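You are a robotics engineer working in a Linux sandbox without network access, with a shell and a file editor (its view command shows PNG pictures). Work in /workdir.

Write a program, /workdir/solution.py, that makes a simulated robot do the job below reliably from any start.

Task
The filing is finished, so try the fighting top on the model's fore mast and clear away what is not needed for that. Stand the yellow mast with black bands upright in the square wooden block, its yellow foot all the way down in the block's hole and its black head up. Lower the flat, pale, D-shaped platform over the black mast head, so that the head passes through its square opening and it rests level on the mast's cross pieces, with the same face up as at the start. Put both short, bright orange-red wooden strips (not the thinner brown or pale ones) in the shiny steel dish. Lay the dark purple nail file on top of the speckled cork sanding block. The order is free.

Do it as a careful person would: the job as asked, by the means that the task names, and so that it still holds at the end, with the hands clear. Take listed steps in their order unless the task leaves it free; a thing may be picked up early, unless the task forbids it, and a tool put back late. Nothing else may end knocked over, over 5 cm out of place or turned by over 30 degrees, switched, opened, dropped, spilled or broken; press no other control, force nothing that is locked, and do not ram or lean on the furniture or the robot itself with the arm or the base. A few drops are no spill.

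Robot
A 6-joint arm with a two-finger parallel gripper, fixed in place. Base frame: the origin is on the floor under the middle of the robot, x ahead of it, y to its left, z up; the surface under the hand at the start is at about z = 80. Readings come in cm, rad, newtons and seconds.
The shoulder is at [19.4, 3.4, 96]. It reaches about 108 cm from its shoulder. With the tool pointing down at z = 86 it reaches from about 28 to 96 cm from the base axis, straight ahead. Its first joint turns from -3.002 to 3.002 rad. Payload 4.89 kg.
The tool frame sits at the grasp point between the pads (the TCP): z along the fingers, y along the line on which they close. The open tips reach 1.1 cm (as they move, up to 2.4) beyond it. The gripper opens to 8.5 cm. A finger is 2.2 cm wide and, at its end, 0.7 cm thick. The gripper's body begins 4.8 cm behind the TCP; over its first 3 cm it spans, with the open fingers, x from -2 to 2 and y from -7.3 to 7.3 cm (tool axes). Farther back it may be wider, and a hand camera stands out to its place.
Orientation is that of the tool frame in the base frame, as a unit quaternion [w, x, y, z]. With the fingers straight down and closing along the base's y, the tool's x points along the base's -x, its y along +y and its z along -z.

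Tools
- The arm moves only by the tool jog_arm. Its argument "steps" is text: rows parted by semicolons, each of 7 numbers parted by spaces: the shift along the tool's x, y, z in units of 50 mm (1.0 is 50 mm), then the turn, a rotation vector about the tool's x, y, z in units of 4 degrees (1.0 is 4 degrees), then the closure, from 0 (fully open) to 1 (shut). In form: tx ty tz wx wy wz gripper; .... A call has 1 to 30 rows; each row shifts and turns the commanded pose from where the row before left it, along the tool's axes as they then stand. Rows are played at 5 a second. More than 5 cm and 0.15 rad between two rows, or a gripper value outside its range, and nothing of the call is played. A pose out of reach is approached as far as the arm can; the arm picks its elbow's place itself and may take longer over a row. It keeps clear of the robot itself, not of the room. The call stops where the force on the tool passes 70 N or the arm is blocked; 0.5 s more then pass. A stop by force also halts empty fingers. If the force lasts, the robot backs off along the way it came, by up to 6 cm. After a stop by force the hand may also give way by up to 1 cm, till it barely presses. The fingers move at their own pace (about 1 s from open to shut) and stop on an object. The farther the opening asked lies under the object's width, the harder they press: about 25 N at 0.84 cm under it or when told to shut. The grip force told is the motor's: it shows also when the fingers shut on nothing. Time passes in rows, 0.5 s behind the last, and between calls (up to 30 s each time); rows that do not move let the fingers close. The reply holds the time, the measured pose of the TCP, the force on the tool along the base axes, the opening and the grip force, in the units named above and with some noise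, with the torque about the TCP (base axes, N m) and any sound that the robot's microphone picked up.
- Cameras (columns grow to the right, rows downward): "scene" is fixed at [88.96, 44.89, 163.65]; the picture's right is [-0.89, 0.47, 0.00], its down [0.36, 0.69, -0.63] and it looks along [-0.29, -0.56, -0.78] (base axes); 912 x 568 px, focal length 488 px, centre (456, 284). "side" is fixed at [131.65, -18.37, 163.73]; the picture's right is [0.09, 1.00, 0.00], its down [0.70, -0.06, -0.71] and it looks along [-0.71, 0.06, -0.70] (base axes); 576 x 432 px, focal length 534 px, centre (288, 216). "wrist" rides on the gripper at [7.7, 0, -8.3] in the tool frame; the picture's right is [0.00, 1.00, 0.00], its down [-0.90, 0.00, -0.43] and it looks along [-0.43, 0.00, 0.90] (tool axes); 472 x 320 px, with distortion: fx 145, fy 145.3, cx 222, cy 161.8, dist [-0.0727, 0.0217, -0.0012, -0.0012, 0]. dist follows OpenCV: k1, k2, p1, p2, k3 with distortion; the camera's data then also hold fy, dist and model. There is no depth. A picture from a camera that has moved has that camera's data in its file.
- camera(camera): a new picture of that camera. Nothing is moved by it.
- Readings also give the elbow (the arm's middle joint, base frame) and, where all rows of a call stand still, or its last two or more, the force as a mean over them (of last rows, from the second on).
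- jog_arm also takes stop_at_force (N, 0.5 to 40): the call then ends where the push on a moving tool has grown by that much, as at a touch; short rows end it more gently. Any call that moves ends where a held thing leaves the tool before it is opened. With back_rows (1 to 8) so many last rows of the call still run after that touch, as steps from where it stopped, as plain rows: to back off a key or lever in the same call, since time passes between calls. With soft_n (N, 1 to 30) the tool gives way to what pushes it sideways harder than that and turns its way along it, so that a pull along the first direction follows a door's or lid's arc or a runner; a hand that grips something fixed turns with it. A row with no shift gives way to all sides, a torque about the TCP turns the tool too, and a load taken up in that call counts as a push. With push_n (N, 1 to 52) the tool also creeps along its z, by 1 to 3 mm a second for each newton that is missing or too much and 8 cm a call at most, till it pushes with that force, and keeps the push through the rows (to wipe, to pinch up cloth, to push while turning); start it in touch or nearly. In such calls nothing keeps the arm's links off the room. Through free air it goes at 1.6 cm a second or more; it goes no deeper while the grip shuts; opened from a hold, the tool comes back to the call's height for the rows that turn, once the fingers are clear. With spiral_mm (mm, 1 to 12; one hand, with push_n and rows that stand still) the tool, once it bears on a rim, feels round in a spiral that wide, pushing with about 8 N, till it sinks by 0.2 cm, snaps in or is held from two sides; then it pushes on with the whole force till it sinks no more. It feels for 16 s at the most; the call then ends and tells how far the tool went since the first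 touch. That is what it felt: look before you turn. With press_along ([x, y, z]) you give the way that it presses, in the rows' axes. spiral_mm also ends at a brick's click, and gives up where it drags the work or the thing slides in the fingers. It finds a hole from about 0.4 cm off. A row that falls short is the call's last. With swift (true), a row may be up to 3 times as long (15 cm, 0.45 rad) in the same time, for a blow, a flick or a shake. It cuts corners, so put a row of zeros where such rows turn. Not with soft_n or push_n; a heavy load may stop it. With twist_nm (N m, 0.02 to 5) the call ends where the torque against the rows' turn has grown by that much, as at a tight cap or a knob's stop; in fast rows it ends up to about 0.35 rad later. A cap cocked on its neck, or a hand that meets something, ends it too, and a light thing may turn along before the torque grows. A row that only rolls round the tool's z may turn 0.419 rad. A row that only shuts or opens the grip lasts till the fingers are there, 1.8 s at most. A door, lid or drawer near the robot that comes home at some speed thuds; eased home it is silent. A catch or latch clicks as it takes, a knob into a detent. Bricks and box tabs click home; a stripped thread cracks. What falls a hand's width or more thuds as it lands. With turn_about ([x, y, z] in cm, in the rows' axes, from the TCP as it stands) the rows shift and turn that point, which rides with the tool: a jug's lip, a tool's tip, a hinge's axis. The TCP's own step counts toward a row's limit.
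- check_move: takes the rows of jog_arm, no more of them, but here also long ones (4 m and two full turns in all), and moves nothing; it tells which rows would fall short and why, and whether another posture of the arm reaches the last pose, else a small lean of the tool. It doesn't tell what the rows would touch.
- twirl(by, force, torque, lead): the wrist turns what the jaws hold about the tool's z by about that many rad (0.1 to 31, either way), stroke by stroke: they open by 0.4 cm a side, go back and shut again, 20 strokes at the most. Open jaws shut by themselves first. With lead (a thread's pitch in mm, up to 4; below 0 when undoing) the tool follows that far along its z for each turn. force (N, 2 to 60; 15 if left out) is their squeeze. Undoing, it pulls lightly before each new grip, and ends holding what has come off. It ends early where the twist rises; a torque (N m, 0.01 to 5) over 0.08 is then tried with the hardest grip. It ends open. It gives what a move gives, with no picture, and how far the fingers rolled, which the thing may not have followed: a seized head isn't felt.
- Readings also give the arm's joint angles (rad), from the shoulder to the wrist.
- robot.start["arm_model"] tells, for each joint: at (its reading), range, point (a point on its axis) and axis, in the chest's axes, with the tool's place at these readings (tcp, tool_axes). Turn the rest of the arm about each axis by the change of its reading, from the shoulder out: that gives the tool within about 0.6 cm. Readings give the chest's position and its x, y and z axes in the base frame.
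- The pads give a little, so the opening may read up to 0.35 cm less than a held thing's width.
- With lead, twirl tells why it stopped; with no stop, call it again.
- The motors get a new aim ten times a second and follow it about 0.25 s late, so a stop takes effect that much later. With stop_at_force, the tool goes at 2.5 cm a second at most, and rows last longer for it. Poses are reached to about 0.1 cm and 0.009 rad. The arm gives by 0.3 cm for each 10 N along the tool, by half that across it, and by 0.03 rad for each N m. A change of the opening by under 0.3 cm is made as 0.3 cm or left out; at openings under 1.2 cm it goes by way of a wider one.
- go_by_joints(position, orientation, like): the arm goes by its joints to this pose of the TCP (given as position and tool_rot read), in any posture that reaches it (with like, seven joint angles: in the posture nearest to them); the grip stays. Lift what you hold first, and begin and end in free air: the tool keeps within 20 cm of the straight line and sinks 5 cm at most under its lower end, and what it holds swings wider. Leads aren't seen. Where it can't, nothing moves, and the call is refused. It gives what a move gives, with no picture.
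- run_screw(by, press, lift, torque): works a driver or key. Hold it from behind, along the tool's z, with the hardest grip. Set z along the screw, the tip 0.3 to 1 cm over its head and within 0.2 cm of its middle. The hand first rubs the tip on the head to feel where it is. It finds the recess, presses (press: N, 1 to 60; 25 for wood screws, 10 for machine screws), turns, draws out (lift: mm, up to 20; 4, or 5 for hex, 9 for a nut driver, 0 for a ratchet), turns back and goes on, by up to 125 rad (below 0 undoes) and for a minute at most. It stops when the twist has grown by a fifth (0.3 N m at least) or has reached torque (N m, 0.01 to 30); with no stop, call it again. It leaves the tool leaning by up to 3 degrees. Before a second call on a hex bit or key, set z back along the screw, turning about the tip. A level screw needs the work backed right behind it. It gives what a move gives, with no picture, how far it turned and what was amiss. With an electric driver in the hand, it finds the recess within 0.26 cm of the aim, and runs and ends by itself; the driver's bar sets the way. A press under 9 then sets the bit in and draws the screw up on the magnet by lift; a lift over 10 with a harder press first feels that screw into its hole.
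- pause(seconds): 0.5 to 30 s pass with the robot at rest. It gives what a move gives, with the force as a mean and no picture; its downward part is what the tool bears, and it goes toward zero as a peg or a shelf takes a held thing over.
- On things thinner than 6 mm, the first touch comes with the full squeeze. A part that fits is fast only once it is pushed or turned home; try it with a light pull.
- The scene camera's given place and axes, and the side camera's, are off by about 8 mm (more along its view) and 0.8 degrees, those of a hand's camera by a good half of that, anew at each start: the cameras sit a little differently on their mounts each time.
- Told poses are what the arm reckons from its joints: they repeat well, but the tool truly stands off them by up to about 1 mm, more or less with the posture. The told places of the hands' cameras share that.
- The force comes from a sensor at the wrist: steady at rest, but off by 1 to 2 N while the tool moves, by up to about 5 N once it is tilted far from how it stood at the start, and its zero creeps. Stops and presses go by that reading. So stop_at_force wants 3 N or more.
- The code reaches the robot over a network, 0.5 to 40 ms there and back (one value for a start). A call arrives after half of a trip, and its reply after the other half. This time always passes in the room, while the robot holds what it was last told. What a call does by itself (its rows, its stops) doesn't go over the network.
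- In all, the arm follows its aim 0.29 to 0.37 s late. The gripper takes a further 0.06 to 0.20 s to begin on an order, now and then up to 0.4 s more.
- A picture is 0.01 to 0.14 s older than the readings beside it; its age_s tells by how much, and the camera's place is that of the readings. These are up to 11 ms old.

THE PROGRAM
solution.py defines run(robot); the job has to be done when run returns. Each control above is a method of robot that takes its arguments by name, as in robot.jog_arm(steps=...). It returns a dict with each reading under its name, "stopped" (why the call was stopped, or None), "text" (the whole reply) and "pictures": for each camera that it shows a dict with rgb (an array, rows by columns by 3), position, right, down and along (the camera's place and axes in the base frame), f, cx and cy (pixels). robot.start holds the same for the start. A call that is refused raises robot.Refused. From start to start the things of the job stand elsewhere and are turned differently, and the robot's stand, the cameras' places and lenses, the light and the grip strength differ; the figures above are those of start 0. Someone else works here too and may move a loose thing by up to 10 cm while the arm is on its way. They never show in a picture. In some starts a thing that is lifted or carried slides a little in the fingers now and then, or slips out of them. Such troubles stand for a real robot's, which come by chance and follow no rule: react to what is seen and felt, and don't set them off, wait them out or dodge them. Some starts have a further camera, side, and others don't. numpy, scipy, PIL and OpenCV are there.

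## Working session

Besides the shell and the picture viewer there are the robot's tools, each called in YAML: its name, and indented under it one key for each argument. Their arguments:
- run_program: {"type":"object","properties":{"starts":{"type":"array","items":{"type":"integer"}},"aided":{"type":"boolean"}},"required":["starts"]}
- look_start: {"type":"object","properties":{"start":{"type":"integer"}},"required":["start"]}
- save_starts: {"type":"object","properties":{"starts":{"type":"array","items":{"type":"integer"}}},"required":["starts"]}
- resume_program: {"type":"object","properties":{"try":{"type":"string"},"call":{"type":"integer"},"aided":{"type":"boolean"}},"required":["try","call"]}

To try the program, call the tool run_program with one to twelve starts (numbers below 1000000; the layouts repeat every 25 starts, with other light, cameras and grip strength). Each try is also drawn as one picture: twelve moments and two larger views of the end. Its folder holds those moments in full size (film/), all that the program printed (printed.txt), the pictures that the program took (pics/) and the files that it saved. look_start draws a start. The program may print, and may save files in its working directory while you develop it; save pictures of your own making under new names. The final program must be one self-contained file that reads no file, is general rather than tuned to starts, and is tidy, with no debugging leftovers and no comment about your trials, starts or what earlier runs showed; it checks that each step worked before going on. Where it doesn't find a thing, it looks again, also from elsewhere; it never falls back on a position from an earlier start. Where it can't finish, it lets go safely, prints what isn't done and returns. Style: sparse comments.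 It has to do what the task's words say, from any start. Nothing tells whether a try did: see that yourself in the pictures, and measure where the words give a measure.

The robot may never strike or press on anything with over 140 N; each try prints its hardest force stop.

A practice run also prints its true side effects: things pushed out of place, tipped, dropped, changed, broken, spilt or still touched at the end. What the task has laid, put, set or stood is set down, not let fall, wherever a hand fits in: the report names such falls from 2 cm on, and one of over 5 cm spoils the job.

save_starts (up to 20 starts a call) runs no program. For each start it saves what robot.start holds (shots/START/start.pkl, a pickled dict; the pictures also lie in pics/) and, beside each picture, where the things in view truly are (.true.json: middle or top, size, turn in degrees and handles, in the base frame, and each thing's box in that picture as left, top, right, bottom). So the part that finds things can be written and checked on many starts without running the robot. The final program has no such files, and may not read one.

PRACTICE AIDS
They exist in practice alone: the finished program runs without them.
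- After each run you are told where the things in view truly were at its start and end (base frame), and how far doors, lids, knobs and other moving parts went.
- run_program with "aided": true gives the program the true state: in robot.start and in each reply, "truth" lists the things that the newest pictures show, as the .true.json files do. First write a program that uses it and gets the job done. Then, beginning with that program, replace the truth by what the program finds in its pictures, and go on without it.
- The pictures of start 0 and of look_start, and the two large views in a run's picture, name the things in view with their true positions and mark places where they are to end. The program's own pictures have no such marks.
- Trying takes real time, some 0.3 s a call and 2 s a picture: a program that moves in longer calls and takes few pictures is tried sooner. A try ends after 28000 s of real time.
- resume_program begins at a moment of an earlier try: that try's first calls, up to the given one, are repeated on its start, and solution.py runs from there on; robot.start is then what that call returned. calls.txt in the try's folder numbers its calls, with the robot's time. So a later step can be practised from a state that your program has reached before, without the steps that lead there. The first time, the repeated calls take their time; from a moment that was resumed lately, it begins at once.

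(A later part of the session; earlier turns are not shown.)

```bash
cd /workdir && cat src/d_scout.py
```

```text
NAMES = {"strip": "orange strip", "file": "nail file", "top": "platform", "cork": "sanding block",
         "dish": "dish", "block": "wooden block", "mast": "mast"}

# Looks over the bench: along the mat, toward the robot, height, turn and pitch of the hand.
BENCH_LOOKS = ((36, 28, 22, 0, 0.25), (0, 26, 22, 0, 0.25), (-36, 26, 22, 0, 0.25), (-18, 2, 18, 0, 0), (8, -2, 18, 0, 0))
CLOSE_LOOKS = ([(along, 30, 15, 0, 0) for along in (46, 23, 0, -23, -46)]
               + [(along * way, toward, 14, 0, 0) for toward, way in ((8, 1), (-10, -1)) for along in (-22, 0, 22)])
MAT_LOOKS = ((0, 8, 13, -np.pi / 2, 0), (0, 8, 13, np.pi / 2, 0), (0, 8, 16, 0, 0.35))

# Room left for the machines at the back of the bench, beyond the mat's ends: along, toward the robot, height.
MACHINES = (((-56, -45), (-20, 3), (3, 25)), ((-76, -64), (4, 22), (3, 14)), ((41, 56), (-20, 5), (3, 17)))


def kind(name):
    return name.split()[-1]


def outline(length, width):
    return patch(-length / 2, length / 2, -width / 2, width / 2, 2 + int(length / 4), 2)


OUTLINES = {
    "strip": outline(*STRIP),
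    "file": outline(*FILE),
    "top": outline(*TOP),
    "mast": along_mast(np.linspace(0, MAST_LENGTH, 12), [0]),
    "upright": np.outer(np.linspace(0, MAST_LENGTH, 12), UP),
}

# The tops of the things that stand up from the bench.
TOPS = {
    "dish": arc(DISH[0]),
    "cork": grid(np.zeros(3), np.divide(CORK[:2], 2), 0.5).reshape(-1, 3),
    "block": grid(np.zeros(3), BLOCK[0] / 2, 0.76).reshape(-1, 3),
    "mast": along_mast(np.arange(0, MAST_LENGTH, 0.7), (-0.5, 0.5)),
}


class Load:
    """A held thing, with its origin and axes in the tool frame."""

    def __init__(self, name, origin, axes):
        self.name, self.origin, self.axes = name, origin, axes
        self.points = origin + OUTLINES[name] @ axes.T

    def pose(self, p, yaw):
        """The tool's pose that holds the thing level at p."""
        R = rot(yaw * UP) @ self.axes.T
        return p - R @ self.origin, R


class Scout:
    """Finds things with the hand camera."""

    def __init__(self, arm):
        self.arm = arm
        self.fix, self.wood = np.zeros(6), WOOD
        self.mat = None
        self.views, self.first_views = [], []
        self.known, self.fallen = {}, set()

    def shoot(self):
        arm = self.arm
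        picture = arm.robot.camera(camera="wrist")["pictures"]["wrist"]
        view = View(picture, self.fix, self.wood, (arm.true_p, arm.true_R, arm.width))
        if arm.load and arm.load.name in ("strip", "file", "top"):
            self.follow_load(view)
            view.hide(arm.true_p + arm.load.points @ arm.true_R.T, 6)
        return view

    def follow_load(self, view):
        """See whether a flat thing has shifted in the fingers."""
        arm, load = self.arm, self.arm.load
        axes = arm.true_R @ load.axes
        if axes[2, 2] > 0.998:
            shape = SHAPES[load.name]
            fit = shape.refine(view, Thing(arm.true_p + arm.true_R @ load.origin, bearing(axes[:, 0]), 0), 0.9)
            if fit.score > shape.enough:
                origin = arm.true_R.T @ (fit.p - arm.true_p)
                arm.load = Load(load.name, origin * (1, 0, 1), load.axes)

    def from_mat(self, p):
        return ((p - self.mat.p) @ rot(self.mat.yaw * UP))[..., :2]

    def on_mat(self, p, margin=0.0):
        return np.all(np.abs(self.from_mat(p)) < np.divide(MAT, 2) + margin, -1)

    def in_work_area(self, p):
        """On or near the mat, or on the bench before it."""
        along, toward = np.moveaxis(self.from_mat(p), -1, 0)
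        return self.on_mat(p, 11) | ((8 < toward) & (toward < 58) & (np.abs(along) < np.where(toward > 24, 75, 62)))

    def rest(self, name, thing):
        """The thing as it would lie on the bench or the mat."""
        return Thing(at_height(thing.p, BENCH + MAT_THICK * self.on_mat(thing.p) + SHAPES[name].rise), thing.yaw, thing.score)

    def intrusion(self, name, p, R, width):
        """How deep the hand would reach into the tall things, other than the one named."""
        tops = [thing.p + TOPS[other] @ thing.axes().T for other, thing in self.known.items() if other in TOPS and other != name]
        return max([0] + [-gap(points, hand_at(p, R, width)) for points in tops])

    def sweep(self, looks):
        views = []
        for along, toward, height, turn, pitch in looks:
            spot = self.mat.p + rot(self.mat.yaw * UP) @ (along, toward, height)
            R = facing(self.mat.yaw + np.pi / 2 + turn, pitch)
            with suppress(Blocked):
                self.arm.reach((self.arm.within_reach(spot + rise * UP, R), R) for rise in (0, 8, 16))
                views.append(self.shoot())
        return views

    def look_round(self, looks=BENCH_LOOKS):
        self.views = self.sweep(looks) or self.views

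    def get_bearings(self):
        """Find the mat, look over the bench and calibrate the hand camera's place and colours."""
        arm, base = self.arm, self.arm.model.base
        views = [View(picture) for name, picture in arm.robot.start["pictures"].items() if name != "wrist"]
        self.mat = find_mat(views, base)
        for swing in (-0.3, 0.3, -0.9, 0.9):
            if self.mat.score < 0.5:
                arm.travel(at_height(base + 55 * heading(swing), BENCH + 30), facing(swing + np.pi, 0.4))
                views.append(self.shoot())
                self.mat = find_mat(views, base)
        if self.mat.score < 0.4:
            raise Missing("the cutting mat was not found")
        boxes = [list(itertools.product(*(np.linspace(*span, 5) for span in box))) for box in MACHINES]
        arm.machines = self.mat.p + np.concatenate(boxes) @ rot(self.mat.yaw * UP).T
        self.look_round()
        for shift in (0, -10, 10):
            self.views += self.sweep([(along + shift, *rest) for along, *rest in MAT_LOOKS])
            close = [view for view in self.views if self.on_mat(view.p)]
            self.fix, misfit = calibrate(close, self.mat.p + 4 * heading(self.mat.yaw + np.pi / 2))
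            if misfit < 0.025:
                break
        border = grid(at_height(self.mat.p, BENCH) + 33 * heading(self.mat.yaw + np.pi / 2), (35, 6), 0.5, self.mat.yaw)
        samples = []
        for view in self.views:
            view.develop(self.fix, np.zeros(3))
            (red, seen), (blue, _), (light, _) = (view.sample(image, border) for image in (view.red, view.blue, view.light))
            samples.append(np.stack([red, blue, light], -1)[seen > 0])
        self.wood = np.median(np.concatenate(samples), 0)
        for view in self.views:
            view.develop(self.fix, self.wood)
        self.first_views = self.views
        for name in TOPS:
            for lead in self.leads(name)[:1]:
                self.known[name] = lead

    def leads(self, name):
        """Where the pictures of the whole bench suggest a thing, the likeliest first."""
        shape, fits, leads = SHAPES[name], [], []
        middle = self.mat.p + 15 * heading(self.mat.yaw + np.pi / 2)
        for rough in shape.search(self.views, middle, 75, BENCH + shape.rise, 10, self.in_work_area):
            nearest = sorted(self.views, key=lambda view: apart(view.p, rough.p))[:3]
            fits += [shape.settle(view, self.rest(name, rough), loose=name in self.fallen) for view in nearest]
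        for fit in sorted(fits, key=lambda fit: -fit.score):
            if fit.score > 0.25 and all(apart(fit.p, lead.p) > 6 for lead in leads):
                leads.append(fit)
        return leads

    def look_at(self, name, thing, side=0.0):
        """A picture from a hand's length away; a long thing runs across it where there is room for that."""
        arm, shape = self.arm, SHAPES[name]
        p = thing.p + 1.5 * shape.middle * heading(thing.yaw)
        yaw = bearing(arm.model.base - p) + side
        if shape.period and shape.radius > 5:
            yaw += wrap(thing.yaw + np.pi / 2 - yaw, np.pi)
        if arm.closure and not arm.load:
            arm.open_to(JAW)
        options = itertools.product((0, 0.35, -0.3, 0.7), (11, 18), (0, 0.8, -0.8, 1.6, -1.6))
        turns = ((facing(yaw + turn, pitch), distance) for pitch, distance, turn in options)
        arm.reach((p - distance * R[:, 2], R) for R, distance in turns)
        return self.shoot()

    def sight(self, name, view, lead, wanted):
        """The best match near a lead, also one that shows only in part; None if there is none."""
        shape, loose = SHAPES[name], name in self.fallen
        glimpses = shape.find(view, lead.p, 14, lead.p[2], 4, unseen=shape.enough + 0.05, loose=loose)
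        fits = [shape.refine(view, fit if loose else self.rest(name, fit), loose=loose)
                for fit in glimpses if wanted(fit) and self.in_work_area(fit.p)]
        return max(fits, key=lambda fit: fit.score - 0.01 * apart(fit.p, lead.p), default=None)

    def inspect(self, name, lead, wanted):
        """Look closely near a lead, and again where it shows off-centre or in part. Returns the thing and its picture."""
        lead = self.rest(name, lead)
        for _ in range(3):
            view = self.look_at(name, lead)
            lead, last = self.sight(name, view, lead, wanted), lead
            if not lead:
                break
            if lead.score > SHAPES[name].enough and apart(lead.p, last.p) < 4:
                if name in self.fallen:
                    lead = SHAPES[name].gauge(lead, view, self.look_at(name, lead, np.pi))
                    if lead.score < 0.3:
                        break
                self.known[name] = square_block(view, lead) if name == "block" else lead
                return self.known[name], view
        return None

    def find_fallen_strip(self, place, dish):
        """Look at a place from all sides. A strip that shows a pale side is known by lying where nothing lay before."""
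        def outside(strip):
            return apart(view.on_plane(view.pixel(strip.p), dish.p[2]), dish.p) > DISH[0] + 0.1

        def new(strip):
            before = chart(self.first_views, "sliver", grid(strip.p, (2.2, 0.4), 0.2, strip.yaw))
            return outside(strip) and before.mean(1).max() < 0.35

        lead = self.rest("strip", Thing(place, 0.0, 0))
        for side in (0, 2.1, -2.1):
            with suppress(Blocked):
                view = self.look_at("strip", lead, side)
                for name, wanted in (("strip", outside), ("pale strip", new)):
                    strip = self.sight(name, view, lead, wanted)
                    if strip and strip.score > SHAPES[name].enough:
                        return name, strip, view
        return None

    def hunches(self, name, wanted):
        """Where to look for a thing: where it was last, then where old, new and closer pictures suggest."""
        if name in self.known and wanted(self.known[name]):
            yield self.known[name]
        for looks, count in (((), 2), (BENCH_LOOKS, 3), (CLOSE_LOOKS, 4)):
            self.look_round(looks)
            yield from itertools.islice(filter(wanted, self.leads(name)), count)

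    def locate(self, name, wanted=lambda thing: True):
        """A thing and a close picture of it."""
        for lead in self.hunches(name, wanted):
            with suppress(Blocked):
                if found := self.inspect(name, lead, wanted):
                    return found
        raise Missing(f"the {NAMES[kind(name)]} was not found")

    def confirm(self, name, thing):
        """The thing as seen from here, provided that it is still in its place."""
        fit = SHAPES[name].refine(self.shoot(), thing, 0.9)
        if fit.score < 0.25 or apart(fit.p, thing.p) > 1.2:
            raise Trouble(f"the {NAMES[kind(name)]} is not where it was")
        return fit

    def free_spots(self, size, yaw):
        """Places where a rectangle lies wholly on bare mat or bench, the nearest to the hand first."""
        points = grid(self.mat.p, 55, 0.5, yaw)
        bare = np.uint8(blur(chart(self.views, "bare", points), 1.0) > 0.7)
        along, toward = np.moveaxis(self.from_mat(points), -1, 0)
        bare[(np.abs(along) > MAT[0] / 2 + 5) | (toward > MAT[1] / 2 + 20) | (toward < -MAT[1] / 2)] = 0
        free = cv2.erode(bare, np.ones((int(2 * size[1]), int(2 * size[0]))))
        return sorted(points[::3, ::3][free[::3, ::3] > 0], key=lambda p: apart(p, self.arm.p))
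```

```bash
cd /workdir && sed -n 1,290p src/e_job.py
```

```text
Grasp = namedtuple("Grasp", "along turn pitch width opening cost")


def grasps(*kinds):
    """Grasps across a lying thing, from either side and at several pitches, for kinds (along, turn, width, opening, cost)."""
    return [Grasp(along, turn + flip, pitch, width, opening, cost + 2 * abs(pitch))
            for along, turn, width, opening, cost in kinds for flip in (0, np.pi) for pitch in (0, -0.3, 0.35, 0.7)]


GRASPS = {
    "strip": grasps(*[(x, 0, STRIP[1], 1.7, 0.15 * abs(x)) for x in (0, 0.8, -0.8, 1.6, -1.6)]),
    "file": grasps(*[(x, 0, FILE[1], 2.9, 0.06 * abs(x)) for x in np.arange(-8, 8.5, 1)]),
    "top": grasps((0, np.pi / 2, TOP[0], 6.8, 0), (1.0, 0, TOP[1], 8.15, 1.5)),
    "mast": grasps(*[(x, 0, 2 * MAST_RADIUS, 3.0, 0.06 * abs(x + 8)) for x in (-10, -8, -6, -4)]),
}
STANDING_GRASP = Grasp(0, 0, MAST_ANGLE - MAST_TILT, 2 * MAST_RADIUS, 3.4, 0)
TURNING_GRASP = Grasp(0, np.pi / 2, 1.05, TOP[0], 6.8, 0)
TURN_OVER = rot([0, -1.83, 0])


def grasp_pose(name, thing, grasp):
    """The pose at which the open finger tips touch what the thing lies on."""
    R = thing.axes() @ facing(grasp.turn, grasp.pitch)
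    spot = thing.p + thing.axes() @ (grasp.along, 0, -SHAPES[name].rise)
    return spot - R @ (-PAD_HALF * np.sign(grasp.pitch), 0, tip_reach(grasp.opening)), R


def footprint(grasp):
    """Where the fingers come down and close, with a margin, in the thing's frame."""
    inner, outer = grasp.width / 2 + 0.4, grasp.opening / 2 + FINGER + 0.25
    pads = np.concatenate([patch(-PAD_HALF - 0.3, PAD_HALF + 0.3, s * inner, s * outer, 15, 7) for s in (1, -1)])
    return (pads + (PAD_HALF * np.sign(grasp.pitch), 0, 0)) @ rot(grasp.turn * UP).T + (grasp.along, 0, 0)


def mast_in(block):
    """Points on the mast as it will stand in the block."""
    foot = block.p - HOLE[1] * UP
    return foot + np.concatenate([OUTLINES["upright"][1:], arc(3.8, 8) + MAST_TREES * UP])


class Job:
    def __init__(self, robot):
        self.arm = Arm(robot)
        self.scout = Scout(self.arm)
        self.failed = []
        self.source = None
        self.dish_view = None
        self.slips, self.nudges = [], []
        self.laid = self.standing = self.seat = None
        self.seated = self.tumbled = False

    def failures(self, thing):
        return [grasp for grasp, spot in self.failed if apart(spot, thing.p) < 2]

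    def choose_grasp(self, name, thing, view, options):
        """The grasp whose fingers come down most freely, and for which the arm has room."""
        scout, costs = self.scout, []
        ground = "green" if scout.on_mat(thing.p) else "wood"
        for grasp in options:
            p, R = grasp_pose(name, thing, grasp)
            pads = thing.p + (footprint(grasp) - SHAPES[name].rise * UP) @ thing.axes().T
            clutter = 1 - chart([view] + scout.views, ground, pads, 0.9).mean()
            failures = sum(0.5 * (used == grasp) + 0.7 * (abs(used.along - grasp.along) < 0.5) for used in self.failures(thing))
            awkward = abs(wrap(thing.yaw + grasp.turn - bearing(self.arm.model.base - p)))
            costs.append(grasp.cost + 10 * clutter + 6 * scout.intrusion(name, p, R, grasp.opening) + failures + 0.05 * awkward)
        for k in np.argsort(costs):
            p, R = grasp_pose(name, thing, options[k])
            if min(self.arm.room(p, R), self.arm.room(p + 6 * UP, R)) >= ROOM:
                return options[k]
        raise Blocked(f"the {NAMES[kind(name)]} is out of reach")

    def pick(self, name, thing, view, options=None):
        grasp = self.choose_grasp(name, thing, view, options or GRASPS[kind(name)])
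        self.failed.append((grasp, thing.p))
        self.grip(name, thing, grasp)
        self.failed.pop()
        self.arm.move(self.arm.p + 3 * UP)

    def grip(self, name, thing, grasp, height=5.0, depth=0.8):
        """Come down on a thing from a height, feel as far as depth for what it lies on, and close on it."""
        arm = self.arm
        p, R = grasp_pose(name, thing, grasp)
        arm.open_to(grasp.opening)
        arm.travel(p + height * UP, R)
        if arm.move(p + HOVER * UP, step=0.5, guard=4):
            raise Trouble(f"something is in the way of the {NAMES[kind(name)]}")
        thing = self.scout.confirm(name, thing)
        p, R = grasp_pose(name, thing, grasp)
        name = kind(name)
        arm.move(p + HOVER * UP, R)
        touched = arm.lower(p[2] - depth, slow=depth + 0.6)
        if arm.true_p[2] > p[2] + 1.0:
            raise Trouble(f"something is in the way of the {NAMES[name]}")
        middle = thing.p + (touched and name != "mast") * (arm.true_p[2] - p[2]) * UP
        if touched:
            arm.move(arm.p + (tip_reach(grasp.width) - tip_reach(arm.width) - PRELOAD) * UP)
        arm.shut()
        if not -0.35 < arm.width - grasp.width < 0.25:
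            arm.open_to(grasp.opening)
            raise Trouble(f"the fingers missed the {NAMES[name]}")
        self.source = (name, arm.p, arm.R)
        arm.load = Load(name, R.T @ (middle - arm.true_p) * (1, 0, 1), R.T @ thing.axes())
        arm.gripped = arm.width

    def draw(self, spot, *ways):
        """Bring the shut finger tips down to a spot, or onto what lies there, and draw them the first way that has room."""
        arm, strokes = self.arm, []
        toward = bearing(arm.model.base - spot)
        for way, pitch, flip in itertools.product(ways, (0, 0.35, 0.7), (0, np.pi)):
            R = facing(toward + wrap(bearing(way) + np.pi / 2 - toward, np.pi) + flip, pitch)
            p = spot - R @ (-PAD_HALF * np.sign(pitch), 0, tip_reach(0))
            if min(arm.room(p, R), arm.room(p + way, R)) >= ROOM:
                strokes.append((p, R, way))
        arm.shut()
        p, _, way = strokes[arm.reach((p + 4 * UP, R) for p, R, _ in strokes)]
        arm.lower(p[2])
        arm.move(arm.p + way, step=0.4, guard=12)
        arm.move(arm.p + 4 * UP)

    def hover(self, places, height=HOVER):
        """Carry the load over the first of the places (p, yaw) that the arm can serve, and return that."""
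        load = self.arm.load
        places = [place for place in places if self.arm.posture(*load.pose(*place)) is not None]
        return places[self.arm.reach(load.pose(p + height * UP, yaw) for p, yaw in places)]

    def set_down(self, p, yaw, slack=1.2):
        """Lower the load until it rests at p, and let go."""
        arm = self.arm
        goal, R = arm.load.pose(p, yaw)
        arm.move(at_height(goal, arm.p[2]), R)
        start = arm.p
        if not arm.lower(goal[2] - slack, slow=slack + 0.6) or arm.true_p[2] > goal[2] + slack:
            arm.move(start)
            raise Trouble(f"the {NAMES[arm.load.name]} did not come to rest where it should")
        arm.open_to(arm.width + 0.9)
        arm.move(at_height(arm.p, max(start[2], arm.p[2] + 3)))

    def park(self, size, handy):
        """Lay the load, square with the mat, on a free spot where handy(thing) holds."""
        name = self.arm.load.name
        for yaw in self.inward(self.arm.p, self.scout.mat.yaw + np.pi / 2 * np.arange(4)):
            for spot in self.scout.free_spots(size, yaw):
                middle = OUTLINES[name].mean(0) * (1, 1, 0)
                thing = self.scout.rest(name, Thing(spot - rot(yaw * UP) @ middle, yaw, 1))
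                if handy(thing) and self.arm.room(*self.arm.load.pose(thing.p, yaw)) >= ROOM:
                    self.set_down(*self.hover([(thing.p, yaw)]))
                    self.scout.known[name] = thing
                    return
        self.put_back()
        raise Blocked(f"no free place for the {NAMES[name]}")

    def put_back(self):
        """Lay the load down where it came from."""
        if self.arm.load:
            _, p, R = self.source
            self.arm.travel(p + 4 * UP, R)
            self.arm.lower(p[2] - 1.0, slow=1.6)
            self.arm.open_to(self.arm.width + 0.9)
            self.arm.move(self.arm.p + 4 * UP)

    def inward(self, p, yaws):
        """The load's yaws, those first that turn the camera toward the robot."""
        toward = bearing(self.arm.model.base - p)
        return sorted(yaws, key=lambda yaw: abs(wrap(bearing(self.arm.load.pose(p, yaw)[1][:, 0]) - toward)))

    def strips_cleared(self):
        dish, self.dish_view = self.scout.locate("dish")
        return count_strips(self.dish_view, dish) >= 2 and strip_on_rim(self.dish_view, dish) is None

    def take_strip(self, dish):
        """Take a strip, first one that slipped; or, where the fingers can't get round it, make way for them."""
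        scout = self.scout
        place, found = next(((place, found) for place in self.slips if (found := scout.find_fallen_strip(place, dish))), (None, None))
        out = strip_on_rim(self.dish_view, dish)
        if not found and out is not None and self.nudges.count("rim") < 2:
            self.nudges.append("rim")
            return self.draw(dish.p + 8.2 * out + 0.15 * UP, -4.8 * out)
        name, strip, view = found or ("strip", *scout.locate("strip", lambda strip: apart(strip.p, dish.p) > DISH[0] - 0.7))
        if apart(strip.p, dish.p) < DISH[0] + 2.2 and "dish" not in self.nudges:
            self.nudges.append("dish")
            shift = min(3.3, DISH[0] + 2.9 - apart(strip.p, dish.p))
            return self.draw(at_height(dish.p, BENCH + DISH_FLOOR + 1.0), (3.8 + shift) * unit(at_height(dish.p - strip.p, 0)))
        if len(self.failures(strip)) >= 2:
            self.failed = []
            way = max(arc(3, 12), key=lambda way: max(
                chart([view], ground, grid(strip.p + way, (3.2, 2), 0.3, strip.yaw)).mean() for ground in ("wood", "green")))
            return self.draw(strip.p + 0.12 * way - 0.4 * UP, way)
        self.pick(name, strip, view)
        self.slips = [other for other in self.slips if other is not place]
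        return None

    def clear_strip(self):
        scout = self.scout
        if self.arm.load:
            dish, view = scout.locate("dish")
        else:
            dish, view = scout.known["dish"], self.dish_view
            self.take_strip(dish)
        if not self.arm.load:
            return
        floor = at_height(dish.p, BENCH + DISH_FLOOR + SHAPES["strip"].rise)
        places = [(floor + side * heading(yaw + np.pi / 2), yaw)
                  for yaw in self.inward(floor, np.radians(np.arange(0, 360, 10))) for side in (1.2, -1.2)]
        needed = patch(-STRIP[0] / 2, STRIP[0] / 2, -1.6, 1.6, 20, 17)
        places.sort(key=lambda place: int(chart([view], "strip", place[0] + needed @ rot(place[1] * UP).T).sum() / 4))
        p, yaw = self.hover(places, DISH[1] - DISH_FLOOR + HOVER)
        self.set_down(p + scout.confirm("dish", dish).p - dish.p, yaw)
        scout.known.pop("strip", None)

    def file_laid(self):
        if not self.laid:
            return False
        found = SHAPES["laid file"].find(self.scout.look_at("laid file", self.laid), self.laid.p, 12, self.laid.p[2])
        self.laid = found[0] if found else None
        return bool(found)

    def lay_file(self):
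        scout = self.scout
        # A fallen file may lie on the sanding block and hide it.
        if self.arm.load or "file" not in scout.fallen:
            scout.locate("cork")
        if not self.arm.load:
            self.pick("file", *scout.locate("file"))
        cork, rise = scout.known["cork"], SHAPES["file"].rise * UP
        _, yaw = self.hover([(cork.p + rise, yaw) for yaw in self.inward(cork.p, (cork.yaw, cork.yaw + np.pi))])
        middle = (cork.p + scout.confirm("cork", cork).p) / 2 + rise
        self.set_down(middle, yaw)
        self.laid = scout.known["file"] = Thing(middle, yaw, 1)

    def top_handy(self, top, block, room=2 * ROOM):
        """Whether the arm gets at the platform from above once the mast stands."""
        poses = [grasp_pose("top", top, grasp) for grasp in GRASPS["top"] if grasp.cost == 0]
        return any(self.arm.room(*pose, obstacle=mast_in(block)) > room for pose in poses)

    def clear_way_for_top(self, block):
        with suppress(Missing, Blocked):
            top, view = self.scout.locate("top")
            if not self.top_handy(top, block, ROOM):
                self.pick("top", top, view)
                self.park((10.5, 10.5), lambda top: self.top_handy(top, block))

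    def take_mast(self):
        """Grip the mast near its foot, slantwise, so that a turn of the hand stands it up."""
        arm, scout = self.arm, self.scout

        def handy(mast):
            p, R = grasp_pose("mast", mast, STANDING_GRASP)
            flat = abs(mast.slope) < 0.06 and mast.p[2] < scout.rest("mast", mast).p[2] + 0.5
            free = not scout.intrusion("mast", p, R, STANDING_GRASP.opening + 1)
            return flat and free and min(arm.room(p, R), arm.room(p + 6 * UP, R)) >= ROOM

        mast, view = scout.locate("mast")
        if not handy(mast):
            scout.look_round()
            self.pick("mast", mast, view)
            self.park((MAST_LENGTH + 3, 9), handy)
            mast, view = scout.locate("mast")
        self.pick("mast", mast, view, [STANDING_GRASP])
        arm.load = Load("upright", arm.load.points[0], facing(0, -MAST_ANGLE).T)

    def come_to_block(self):
        """Hold the mast upright over the block. Returns the block, turned to the side that the camera is on."""
        arm, scout = self.arm, self.scout
        block = scout.known["block"]

        def merit(yaw):
            room = min(arm.room(*arm.load.pose(block.p + shift, yaw)) for shift in (4 * UP, -HOLE[1] * UP, 7 * heading(yaw)))
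            return min(room, 2 * ROOM) - abs(np.cos(yaw - bearing(arm.model.base - block.p)))

        for _ in range(4):
            yaws = sorted(block.yaw + np.pi / 2 * np.arange(4), key=merit, reverse=True)
            _, yaw = self.hover([(block.p - 2.2 * heading(yaw), yaw) for yaw in yaws], 4)
            view = scout.shoot()
            found = SHAPES["block"].find(view, block.p, 12, block.p[2])
            seen = square_block(view, found[0]) if found else scout.locate("block")[0]
            block, last = seen._replace(yaw=yaw + wrap(seen.yaw - yaw, np.pi / 2)), block
            scout.known["block"] = block
            if found and apart(block.p, last.p) < 1.0 and abs(block.yaw - yaw) < 0.1:
                return block
        raise Trouble("the wooden block can't be made out")

    def sight_foot(self, block):
        """Touch the mast down beside and behind the hole, to set it straight and see where its foot is. Returns the block."""
        arm = self.arm
        for side, limit in ((np.pi / 2, 2.6), (np.pi, 0.6), (np.pi, 0.6), (np.pi, 0.6)):
            p, R = arm.load.pose(block.p + 2.2 * heading(block.yaw + side), block.yaw)
            arm.move(p + 1.5 * UP, R)
            if not arm.lower(p[2] - 1.5, slow=3.0):
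```

```bash
cd /workdir && sed -n 290,570p src/e_job.py; cat dev.py
```

```text
            if not arm.lower(p[2] - 1.5, slow=3.0):
                raise Trouble("the mast's foot did not meet the block")
            view = self.scout.shoot()
            fit = SHAPES["block"].refine(view, block)
            if fit.score < 0.5 or apart(fit.p, block.p) > 0.8:
                raise Trouble("the wooden block is not where it was")
            block = block._replace(p=square_block(view, fit).p)
            foot = foot_on_block(view, at_height(arm.true_p + arm.true_R @ arm.load.origin, block.p[2]), block.yaw, limit)
            origin = arm.true_R.T @ (foot - arm.true_p)
            lean = (origin - arm.load.origin) @ arm.load.axes[:, 0] / MAST_GRIP
            leans = abs(lean) > 0.025
            arm.load = Load("upright", origin, arm.load.axes @ rot([0, -lean * leans, 0]))
            if side == np.pi and not leans:
                return block
            arm.move(arm.p + 1.5 * UP)
        raise Trouble("the mast does not stay straight in the fingers")

    def feel_for_hole(self, block, probes=9):
        """Dab the foot where the hole most likely is, learning from each miss. True once it goes in."""
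        arm = self.arm
        axes = rot(block.yaw * UP)
        offsets = grid(np.zeros(3), 0.4, 0.01)
        belief = np.exp(-0.5 * ((offsets / (0.08, 0.06, 1)) ** 2).sum(-1))
        slack = HOLE[0] / 2 - MAST_RADIUS
        lag = at_height(arm.p + arm.R @ arm.load.origin - arm.true_p - arm.true_R @ arm.load.origin, 0)
        for _ in range(probes):
            arm.move(arm.p + 0.3 * UP)
            aim = offsets.reshape(-1, 3)[gaussian_filter(belief, 3.5).argmax()]
            p, R = arm.load.pose(block.p + axes @ aim + lag, block.yaw)
            arm.move(at_height(p, arm.p[2]), R)
            if not arm.lower(p[2] - 0.45):
                return True
            foot = arm.true_p + arm.true_R @ arm.load.origin
            lag = (lag + at_height(arm.p + arm.R @ arm.load.origin - foot, 0)) / 2
            tried = np.all(np.abs(offsets - (foot - block.p) @ axes)[..., :2] < 0.9 * slack, -1)
            belief *= 1 - 0.92 * gaussian_filter(tried.astype(float), 1)
        arm.move(arm.p + 1.5 * UP)
        return False

    def seat_mast(self, block):
        """Push the mast down, let go and see by its bands that it is home."""
        arm = self.arm
        bottom = block.p - HOLE[1] * UP
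        goal = arm.load.pose(bottom, block.yaw)[0]
        arm.lower(goal[2] - 0.4, guard=6)
        if arm.true_p[2] > goal[2] + HOLE[1] - 1.0:
            raise Trouble("the mast sticks in the mouth of the hole")
        for _ in range(3):
            gripping = arm.p
            arm.open_to(STANDING_GRASP.opening)
            arm.obstacle = mast_in(block)
            arm.move(gripping + 7 * heading(block.yaw) + 2 * UP)
            view = self.scout.shoot()
            shift, _ = band_shift(view, bottom, UP, MAST_BANDS[:4])
            if abs(shift) < 0.35 and band_shift(view, bottom, UP, MAST_BANDS[:1])[1] > 0.1:
                self.standing = block
                del self.scout.known["mast"]
                return
            arm.move(gripping)
            arm.shut()
            arm.lower(arm.p[2] - 2.0, guard=12)
        arm.open_to(STANDING_GRASP.opening)
        arm.move(arm.p + 7 * heading(block.yaw) + 2 * UP)
        raise Trouble("the mast is not all the way down")

    def stand_mast(self):
        arm, scout = self.arm, self.scout
        if not arm.load:
            if arm.obstacle is not None:
                scout.locate("mast")
                arm.obstacle = self.standing = self.seat = None
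            self.clear_way_for_top(scout.locate("block")[0])
            self.take_mast()
        # The round shaft may have rolled in the fingers, and the square foot with it.
        for roll in (0, 0.08, -0.08):
            block = self.sight_foot(self.come_to_block())
            if self.feel_for_hole(block._replace(yaw=block.yaw + roll)):
                return self.seat_mast(block)
        self.put_back()
        raise Trouble("the mast's foot did not find the hole")

    def find_head(self, poses):
        """The standing mast's head, from the first of the poses that shows it."""
        above = at_height(self.standing.p, BENCH + SHAPES["head"].rise)
        for pose in poses:
            with suppress(Blocked):
                self.arm.travel(*pose)
                if found := SHAPES["head"].find(self.scout.shoot(), above, 3, above[2]):
                    return found[0]
        return None

    def over_mast(self, height, back):
        inward = bearing(self.arm.model.base - self.standing.p)
        return at_height(self.standing.p - back * heading(inward), BENCH + SHAPES["head"].rise + height), facing(inward)

    def mast_stands(self):
        if not self.standing:
            return False
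        return bool(self.top_on_mast() or self.find_head(self.over_mast(7, back) for back in (6.5, 8.0, 5.0)))

    def top_on_mast(self):
        """The platform, if it is seen to lie round the mast's head."""
        if not self.seat:
            return None
        shape = SHAPES["top"]
        self.arm.open_to(JAW)
        for back in (4, 0):
            self.arm.travel(*self.over_mast(7, back))
            view = self.scout.shoot()
            fits = [shape.refine(view, self.seat)] + shape.find(view, self.seat.p, 2, self.seat.p[2], 1)
            fit = max(fits, key=lambda fit: fit.score)
            if fit.score > 0.5 and apart(fit.p, self.seat.p) < 1.6:
                return fit
        return None

    def top_fitted(self):
        return self.seated and bool(self.top_on_mast())

    def leave_mat(self, top):
        """Carry the platform low until it is clear of the small things on the mat."""
        toward = MAT[1] / 2 + 7 - self.scout.from_mat(top.p)[1]
        if 0 < toward < 25:
            with suppress(Blocked):
                self.hover([(top.p + toward * heading(self.scout.mat.yaw + np.pi / 2), top.yaw)], CRUISE)

    def draw_top_clear(self, top):
        """Draw the platform by its opening, over bare ground, to where the arm gets at it."""
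        scout = self.scout
        scout.look_round()

        def open_way(way):
            lane = grid(top.p + way / 2 + 2.5 * unit(way), (np.linalg.norm(way) / 2 - 2, 4), 0.4, bearing(way))
            climbs = scout.on_mat(top.p + way, 4) and not scout.on_mat(top.p)
            return (way @ (top.p - self.standing.p) > 0 and not climbs and chart(scout.views, "bare", lane).mean() > 0.85
                    and self.top_handy(top._replace(p=top.p + way), self.standing))

        ways = [at_height(spot - top.p, 0) for spot in scout.free_spots((10.5, 10.5), top.yaw) if 5 < apart(spot, top.p) < 22]
        self.draw(top.p - 0.6 * UP, *itertools.islice(filter(open_way, sorted(ways, key=np.linalg.norm)), 20))
        scout.known["top"] = top._replace(p=at_height(self.arm.p, top.p[2]))

    def turn_top_over(self, top, view):
        """Take the platform slantwise on a free spot, stand it on its edge past the upright and let it tip."""
        arm, scout = self.arm, self.scout

        def handy(top):
            p, R = grasp_pose("top", top, TURNING_GRASP)
            return not scout.on_mat(top.p) and min(arm.room(p, R), arm.room(p + 4 * UP, R @ TURN_OVER)) >= 2 * ROOM

        scout.look_round()
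        self.pick("top", top, view)
        self.park((10, 30), handy)
        top, view = scout.locate("top")
        self.pick("top", top, view, [TURNING_GRASP])
        R = arm.R @ TURN_OVER
        on_edge = top.p + TOP[1] / 2 * UP - R @ arm.load.origin
        arm.move(on_edge + 3 * UP, R)
        arm.lower(on_edge[2] - 0.8, slow=1.6)
        arm.open_to(JAW)
        arm.move(arm.p - 6 * R[:, 2])

    def take_top(self):
        top, view = self.scout.locate("top")
        try:
            if self.tumbled and not rim_shows(view, top):
                return self.turn_top_over(top, view)
            self.pick("top", top, view)
        except Blocked:
            self.put_back()
            return self.draw_top_clear(top)
        self.tumbled = False
        return self.leave_mat(top)

    def fit_top(self):
        arm = self.arm
        if not self.standing:
            raise Missing("the mast does not stand")
        if not arm.load:
            if top := self.top_on_mast():
                return self.reseat_top(top)
            self.take_top()
        if not arm.load:
            return
        trees = self.standing.p + (MAST_TREES - HOLE[1] + SHAPES["top"].rise) * UP
        over = trees + (MAST_LENGTH - MAST_TREES + 4) * UP
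        square = self.inward(trees, self.standing.yaw + np.pi * np.arange(2))
        yaw = next(yaw for yaw in square + [yaw + np.pi / 2 for yaw in square]
                   if all(arm.posture(*arm.load.pose(p, yaw)) is not None for p in (trees, over)))
        ahead = unit(at_height(arm.load.pose(over, yaw)[1][:, 0], 0))
        head = self.find_head(arm.load.pose(over - back * ahead, yaw) for back in (6.0, 8.0, 4.5))
        if not head:
            raise Trouble("the mast's head can't be made out")
        self.seat, self.seated = Thing(at_height(head.p, trees[2]), yaw, 1), False
        arm.move(*arm.load.pose(at_height(head.p, over[2] - 2), yaw))
        self.set_down(self.seat.p, yaw, 0.8)
        self.seated = True
        arm.move(arm.p + 3 * UP)

    def reseat_top(self, top):
        """Take the platform where it slipped onto the cross pieces, and set it down squarely."""
        arm = self.arm
        self.seated = True
        grasps = [grasp for grasp in GRASPS["top"] if grasp.cost == 0 and arm.posture(*grasp_pose("top", top, grasp)) is not None]
        if grasps:
            try:
                self.grip("top", top, grasps[0], height=10, depth=0.0)
                arm.move(arm.p + 1.2 * UP)
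                self.set_down(self.seat.p, top.yaw - wrap(top.yaw - self.seat.yaw, np.pi / 2), 0.8)
            finally:
                if not arm.load:
                    arm.move(at_height(arm.p, top.p[2] + 12))

    def recover(self, trouble):
        """Rise clear; after a slip, note where to look first."""
        arm = self.arm
        if isinstance(trouble, Dropped):
            name = self.source[0]
            self.scout.known[name] = Thing(trouble.place, 0.0, 0)
            if name == "strip":
                self.slips.insert(0, trouble.place)
            elif name == "top":
                self.tumbled = self.tumbled or trouble.place[2] > BENCH + 2 * CRUISE
            else:
                self.scout.fallen.add(name)
        if not isinstance(trouble, (Blocked, Missing)):
            with suppress(Trouble):
                arm.move(arm.within_reach(arm.p + 4 * UP, arm.R))

    def attempt(self, done, act):
        """Work at a step until it is seen to be done. Returns whether work was needed, and the trouble if it failed."""
        patience, worked, last, stuck = 12, False, None, 0
        while patience > 0:
            try:
                if stuck >= 3:
                    self.put_back()
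                if not self.arm.load:
                    stuck = 0
                    self.arm.open_to(JAW)
                    if done():
                        return worked, None
                worked, patience = True, patience - 1
                act()
            except Trouble as trouble:
                patience -= 5 if isinstance(trouble, Missing) else 0.5
                last, stuck = trouble, stuck + 1
                self.recover(trouble)
        with suppress(Trouble):
            self.put_back()
        return worked, last or Trouble("it did not stay so")

    def run(self):
        """Do the steps, then go over them again until none needs work. Returns what is left undone."""
        steps = {"put both strips in the dish": (self.strips_cleared, self.clear_strip),
                 "lay the nail file on the sanding block": (self.file_laid, self.lay_file),
                 "stand the mast in its block": (self.mast_stands, self.stand_mast),
                 "fit the platform on the mast": (self.top_fitted, self.fit_top)}
        self.scout.get_bearings()
        for _ in range(3):
            results = {name: self.attempt(*step) for name, step in steps.items()}
            if not any(worked for worked, _ in results.values()):
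                break
        return [f"{name} ({trouble})" for name, (_, trouble) in results.items() if trouble]


def run(robot):
    job = Job(robot)
    try:
        undone = job.run()
    except (Trouble, robot.Refused) as trouble:
        undone = [f"the rest of the job ({trouble})"]
        with suppress(Trouble, robot.Refused):
            job.put_back()
    for step in undone:
        print("Not done:", step)
    if not undone:
        print("Done.")


import pickle, time, functools, traceback
_LOG=open('dbg.txt','w'); _depth=[0]
def _say(*a): print(' '*_depth[0]+' '.join(str(x) for x in a),file=_LOG,flush=True)
np.set_printoptions(precision=2,suppress=True,linewidth=200)
_TN={'fore mast':'mast','mast block socket':'block','fighting top':'top','notched trestletree':'strip','nail file':'file','sanding block':'cork','parts dish':'dish','mast crosstrees':'head'}
class Rec:
    def __init__(s,robot):
        s.r=robot; s.start=robot.start; s.log=[]; s.last=robot.start; s.stack=[]; s.Refused=robot.Refused; s.T={}; s.n=0; s.job=None; s.note(robot.start.get('truth',[]))
    def note(s,tr):
        new={}
        for t in tr:
            if t['name'] in _TN: new.setdefault(_TN[t['name']],[]).append((np.array(t.get('centre',t.get('top')),float),t['yaw'],t.get('tilt')))
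        for n,ts in new.items():
            for t in ts:
                if n!='head' and n in s.T and min(np.linalg.norm(t[0]-o[0]) for o in s.T[n])>0.35:
                    a=s.job.arm; held=a.load and a.load.name.replace('upright','mast')==n and np.linalg.norm(t[0]-a.true_p)<14
                    if held:
                        c=a.load.points.mean(0); _say('~held',n,'err',a.true_R.T@(t[0]-a.true_p)-c,'tilt',t[2],'yaw',t[1])
                    else: _say('~MOVED',n,t[0],t[1],t[2])
            if len(ts)>=len(s.T.get(n,[])): s.T[n]=ts
            else: k=np.argmin([np.linalg.norm(ts[0][0]-q[0]) for q in s.T[n]]); s.T[n][k]=ts[0]
    def chaos(s,k):
        a=s.job.arm
        if not hasattr(s,'plan'):
            g=np.random.default_rng(int(np.asarray(s.start['pictures']['wrist']['rgb'],int).sum())+SEED)
            s.plan={n:[int(g.integers(lo,hi)) for _ in range(c)] for n,(c,lo,hi) in CHAOS.items()}; s.rows=0; _say('PLAN',s.plan)
        if not a.load: s.rows=0; return None
        n=a.load.name.replace('upright','mast'); rows=k['steps'].split(';')
        if not s.plan.get(n) or 'stop_at_force' in k: return None
        j=max(0,s.plan[n][0]-s.rows); s.rows+=len(rows)
        if j>=len(rows) or j>24: return None
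        s.plan[n].pop(0); c=max(0,1-(a.width+1.6)/JAW)
        rows=rows[:j]+[' '.join(r.split()[:6])+f' {c}' for r in rows[j:j+3]]+[f'0 0 0 0 0 0 {c}']*2
        s.r.jog_arm(steps=';'.join(rows)); o=s.r.jog_arm(steps='0 0 0 0 0 0 1;0 0 0 0 0 0 1'); s.n+=1
        _say('~FORCED',n,o['position'])
        if o['grip_width']<0.55*a.gripped: o['stopped']='the held thing left the tool'
        else: o['stopped']='forced'
        return o
    def jog_arm(s,**k):
        o=(CHAOS and s.chaos(k)) or s.r.jog_arm(**k); s.last=o; s.n+=1
        p,R=s.job.arm.p,s.job.arm.R
        for r in k['steps'].split(';'):
            r=np.array(r.split(),float); p=p+R@r[:3]*5; R=R@rot(np.radians(r[3:6]*4))
        lag=(np.linalg.norm(p-o['position']),20*np.linalg.norm(rotvec(R.T@Rotation.from_quat(np.roll(o['tool_rot'],-1)).as_matrix())))
        if not o['stopped'] and max(lag)>0.9: _say('~LAG',np.array(lag))
        for l in o['text'].split('\n'):
            if 'out of reach' in l or 'leant' in l: _say('!! TEXT',l[:150])
        _say('.jog',s.n,k['steps'].count(';')+1,k.get('stop_at_force',''),'t',o['time_s'],o['position'],'F',o['contact_force'],'w',o['grip_width'],(o['stopped'] or '')[:70])
        snd=[l for l in o['text'].split('\n') if 'sound' in l or 'thud' in l or 'hear' in l]
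        if snd: _say('~SOUND',snd)
        return o
    def camera(s,**k):
        o=s.r.camera(**k); s.n+=1; s.log.append(('/'.join(s.stack),k['camera'],o,{a:b for a,b in s.last.items() if a not in('pictures','truth')})); _say('.pic',len(s.log)-1); s.note(o.get('truth',[])); return o
def _show(r,name,rec):
    name=name.split()[-1] if name else name
    if isinstance(r,Thing):
        s=f'{r.p} {np.degrees(r.yaw):.1f} s{r.score:.2f}'+(f' slope {np.degrees(r.slope):.1f}' if r.slope else '')
        if name in rec.T:
            t=min(rec.T[name],key=lambda t:apart(t[0],r.p)); p=t[0]+(heading(r.yaw)*7.32 if name=='mast' else 0)
            s+=f' ERR {((r.p-p)@rot(r.yaw*UP))[:2]} {np.degrees(wrap(r.yaw-np.radians(t[1]),np.pi/2)):.1f}'
        return s
    if isinstance(r,Grasp): return 'Grasp'+str(np.array(r))
    if isinstance(r,list) and r and isinstance(r[0],Thing): return ' | '.join(f'{t.p[:2].round(0)} {t.score:.2f}' for t in r[:5])
    if isinstance(r,(tuple,list)): return '('+', '.join(_show(x,name,rec) for x in r[:4])+')'
    if isinstance(r,View): return ''
    if isinstance(r,(float,np.floating)): return f'{r:.3f}'
    return str(r)
def _wrap(owner,fn,rec,kind=None,quiet=False):
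    f=owner[fn] if isinstance(owner,dict) else getattr(owner,fn)
    @functools.wraps(f)
    def g(*a,**k):
        name=kind or next((x for x in a if isinstance(x,str)),'strip' if 'fallen' in fn else '')
        if not quiet: _say('>',fn,name if not kind else '',f'#{rec.n} t{rec.last["time_s"]:.0f}')
        rec.stack.append(fn+(' '+name if name and not kind else '')); _depth[0]+=1
        try: r=f(*a,**k)
        except Exception as e:
            _depth[0]-=1; rec.stack.pop()
            if not getattr(e,'told',0): e.told=1; _say('!!',fn,type(e).__name__,e)
            raise
        _depth[0]-=1; rec.stack.pop()
        if r is not None or quiet: _say('=',fn,name if not kind else '',_show(r,name,rec))
        return r
    if isinstance(owner,dict): owner[fn]=g
    else: setattr(owner,fn,g)
_run=run
def run(robot):
    rec=Rec(robot); G=globals()
    for fn in 'turn_top_over draw_top_clear draw pick grip reseat_top set_down park put_back clear_strip lay_file stand_mast fit_top take_mast seat_mast feel_for_hole'.split(): _wrap(Job,fn,rec)
    for fn in 'strips_cleared file_laid mast_stands top_fitted top_on_mast choose_grasp'.split(): _wrap(Job,fn,rec,quiet=True)
    for fn,k in (('come_to_block','block'),('sight_foot','block'),('find_head','head')): _wrap(Job,fn,rec,k,True)
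    for fn in 'leads inspect confirm find_fallen_strip'.split(): _wrap(Scout,fn,rec,quiet=True)
    for fn in 'sweep'.split(): _wrap(Scout,fn,rec)
    for fn in 'rim_shows count_strips calibrate find_mat foot_on_block band_shift'.split(): _wrap(G,fn,rec,quiet=True)
    init=Job.__init__
    def init2(s,r): init(s,r); rec.job=s
    Job.__init__=init2
    try: _run(rec)
    except Exception: _say(traceback.format_exc()); raise
    finally:
        _say('END t',rec.last['time_s'],'calls',rec.n,'cpu',round(time.process_time()))
        pickle.dump(rec.log,open('log.pkl','wb')); pickle.dump((rec.job.scout.fix,rec.job.scout.wood,tuple(rec.job.scout.mat)),open('cal.pkl','wb'))
```

```bash
cd /workdir && ls runs | tail -20; cat seg.py | head -30; grep -n "" runs/021_start1/dbg.txt | sed -n 30,100p | cut -c1-170
```

```text
015_start7
016_start13
016_start2
016_start4
016_start8
017_start13
017_start2
017_start4
017_start8
018_start2
019_start13
019_start2
019_start8
020_start1
020_start12
020_start3
020_start6
020_start9
021_start0
021_start1
import sys,re
run,a,b=sys.argv[1].replace('s','_start') if '_' not in sys.argv[1] else sys.argv[1],int(sys.argv[2]),int(sys.argv[3]); n=0; full=len(sys.argv)>4; pic=''
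for l in open(f'/workdir/runs/{run}/dbg.txt'):
    l=l.strip()
    if l.startswith('.jog'): n=int(l.split()[1])
    if l.startswith('.pic'): pic+=' p'+l.split()[1]; continue
    if a<=n<=b and (full or not l.startswith('.jog')):
        print((pic[-12:]+' ' if pic else '')+re.sub(r'stopped in row (\d+): the force.*','TOUCH',l)[:150])
    if full or not l.startswith('.jog') or n<a: pic=''
30: .jog 17 6  t 41.6 [76.14, -27.03, 91.55] F [0.5, 0.1, 0.4] w 8.53 
31: .pic 8
32:= inspect top ([ 76.12 -27.08  80.5 ] 228.9 s0.92 ERR [ 0.04 -0.07] -0.1, )
33:= rim_shows  True
34:.jog 19 4  t 43.3 [76.2, -27.06, 86.54] F [0.4, 0.4, 0.2] w 8.53 
35:.pic 9
36:= rim_shows  True
37:.jog 21 20  t 48.0 [76.2, -27.07, 86.55] F [0.1, 0.2, 0.7] w 8.53 
38:.pic 10
39:= rim_shows  False
40:> turn_top_over  #22 t48
41: > sweep  #22 t48
42:  .jog 23 18  t 52.5 [85.78, 6.37, 102.34] F [0.5, 0.7, -0.1] w 8.53 
43:  .pic 11
44:  .jog 25 13  t 55.8 [62.26, -20.92, 102.37] F [0.7, 1.2, -0.2] w 8.53 
45:  .pic 12
46:  .jog 27 12  t 59.0 [37.3, -46.92, 102.33] F [0.5, 1.3, -0.3] w 8.53 
47:  .pic 13
48:  .jog 29 11  t 61.9 [67.09, -50.55, 98.36] F [-0.1, 0.3, 0.1] w 8.53 
49:  .pic 14
50:  .jog 31 10  t 64.7 [86.18, -33.77, 98.36] F [0.2, 0.2, 0.0] w 8.53 
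51:  .pic 15
52: = sweep  (, , , )
53: > pick top #32 t65
54:  = choose_grasp top Grasp[0.   4.71 0.   5.7  6.8  0.  ]
55:  > grip top #32 t65
56:   .jog 33 1  t 66.1 [86.17, -33.79, 98.35] F [0.2, 0.2, 0.0] w 6.85 
57:   .jog 34 8  t 68.4 [76.21, -27.07, 87.06] F [0.1, 0.1, 0.1] w 6.85 
58:   .jog 35 6 4 t 70.3 [76.19, -27.07, 84.5] F [0.1, 0.4, 0.3] w 6.85 
59:    .pic 16
60:   = confirm top [ 76.15 -27.08  80.5 ] 228.9 s0.99 ERR [ 0.02 -0.05] -0.1
61:   .jog 37 2  t 71.5 [76.18, -27.07, 84.5] F [0.0, 0.4, 0.2] w 6.85 
62:   .jog 38 6 4.0 t 73.4 [76.2, -27.07, 82.62] F [0.1, 0.5, 0.4] w 6.85 
63:   .jog 39 16 3.0 t 75.6 [76.19, -27.07, 82.22] F [0.5, 0.4, 1.5] w 6.85 stopped in row 8: the force on the tool changed by as much as was aske
64:   .jog 40 2  t 76.7 [76.2, -27.06, 82.32] F [0.0, 0.4, 0.5] w 6.85 
65:   .jog 41 2  t 78.8 [76.17, -27.21, 83.05] F [-2.4, -3.0, 6.4] w 1.27 stopped in row 2: the held thing left the tool; the commanded pose is 
66:   .jog 42 2  t 79.9 [76.22, -27.03, 82.68] F [-4.3, -0.1, 14.8] w 0.0 
67:  !! grip Trouble the arm was stopped (None)
68:END t 79.9 calls 42 cpu 10
```

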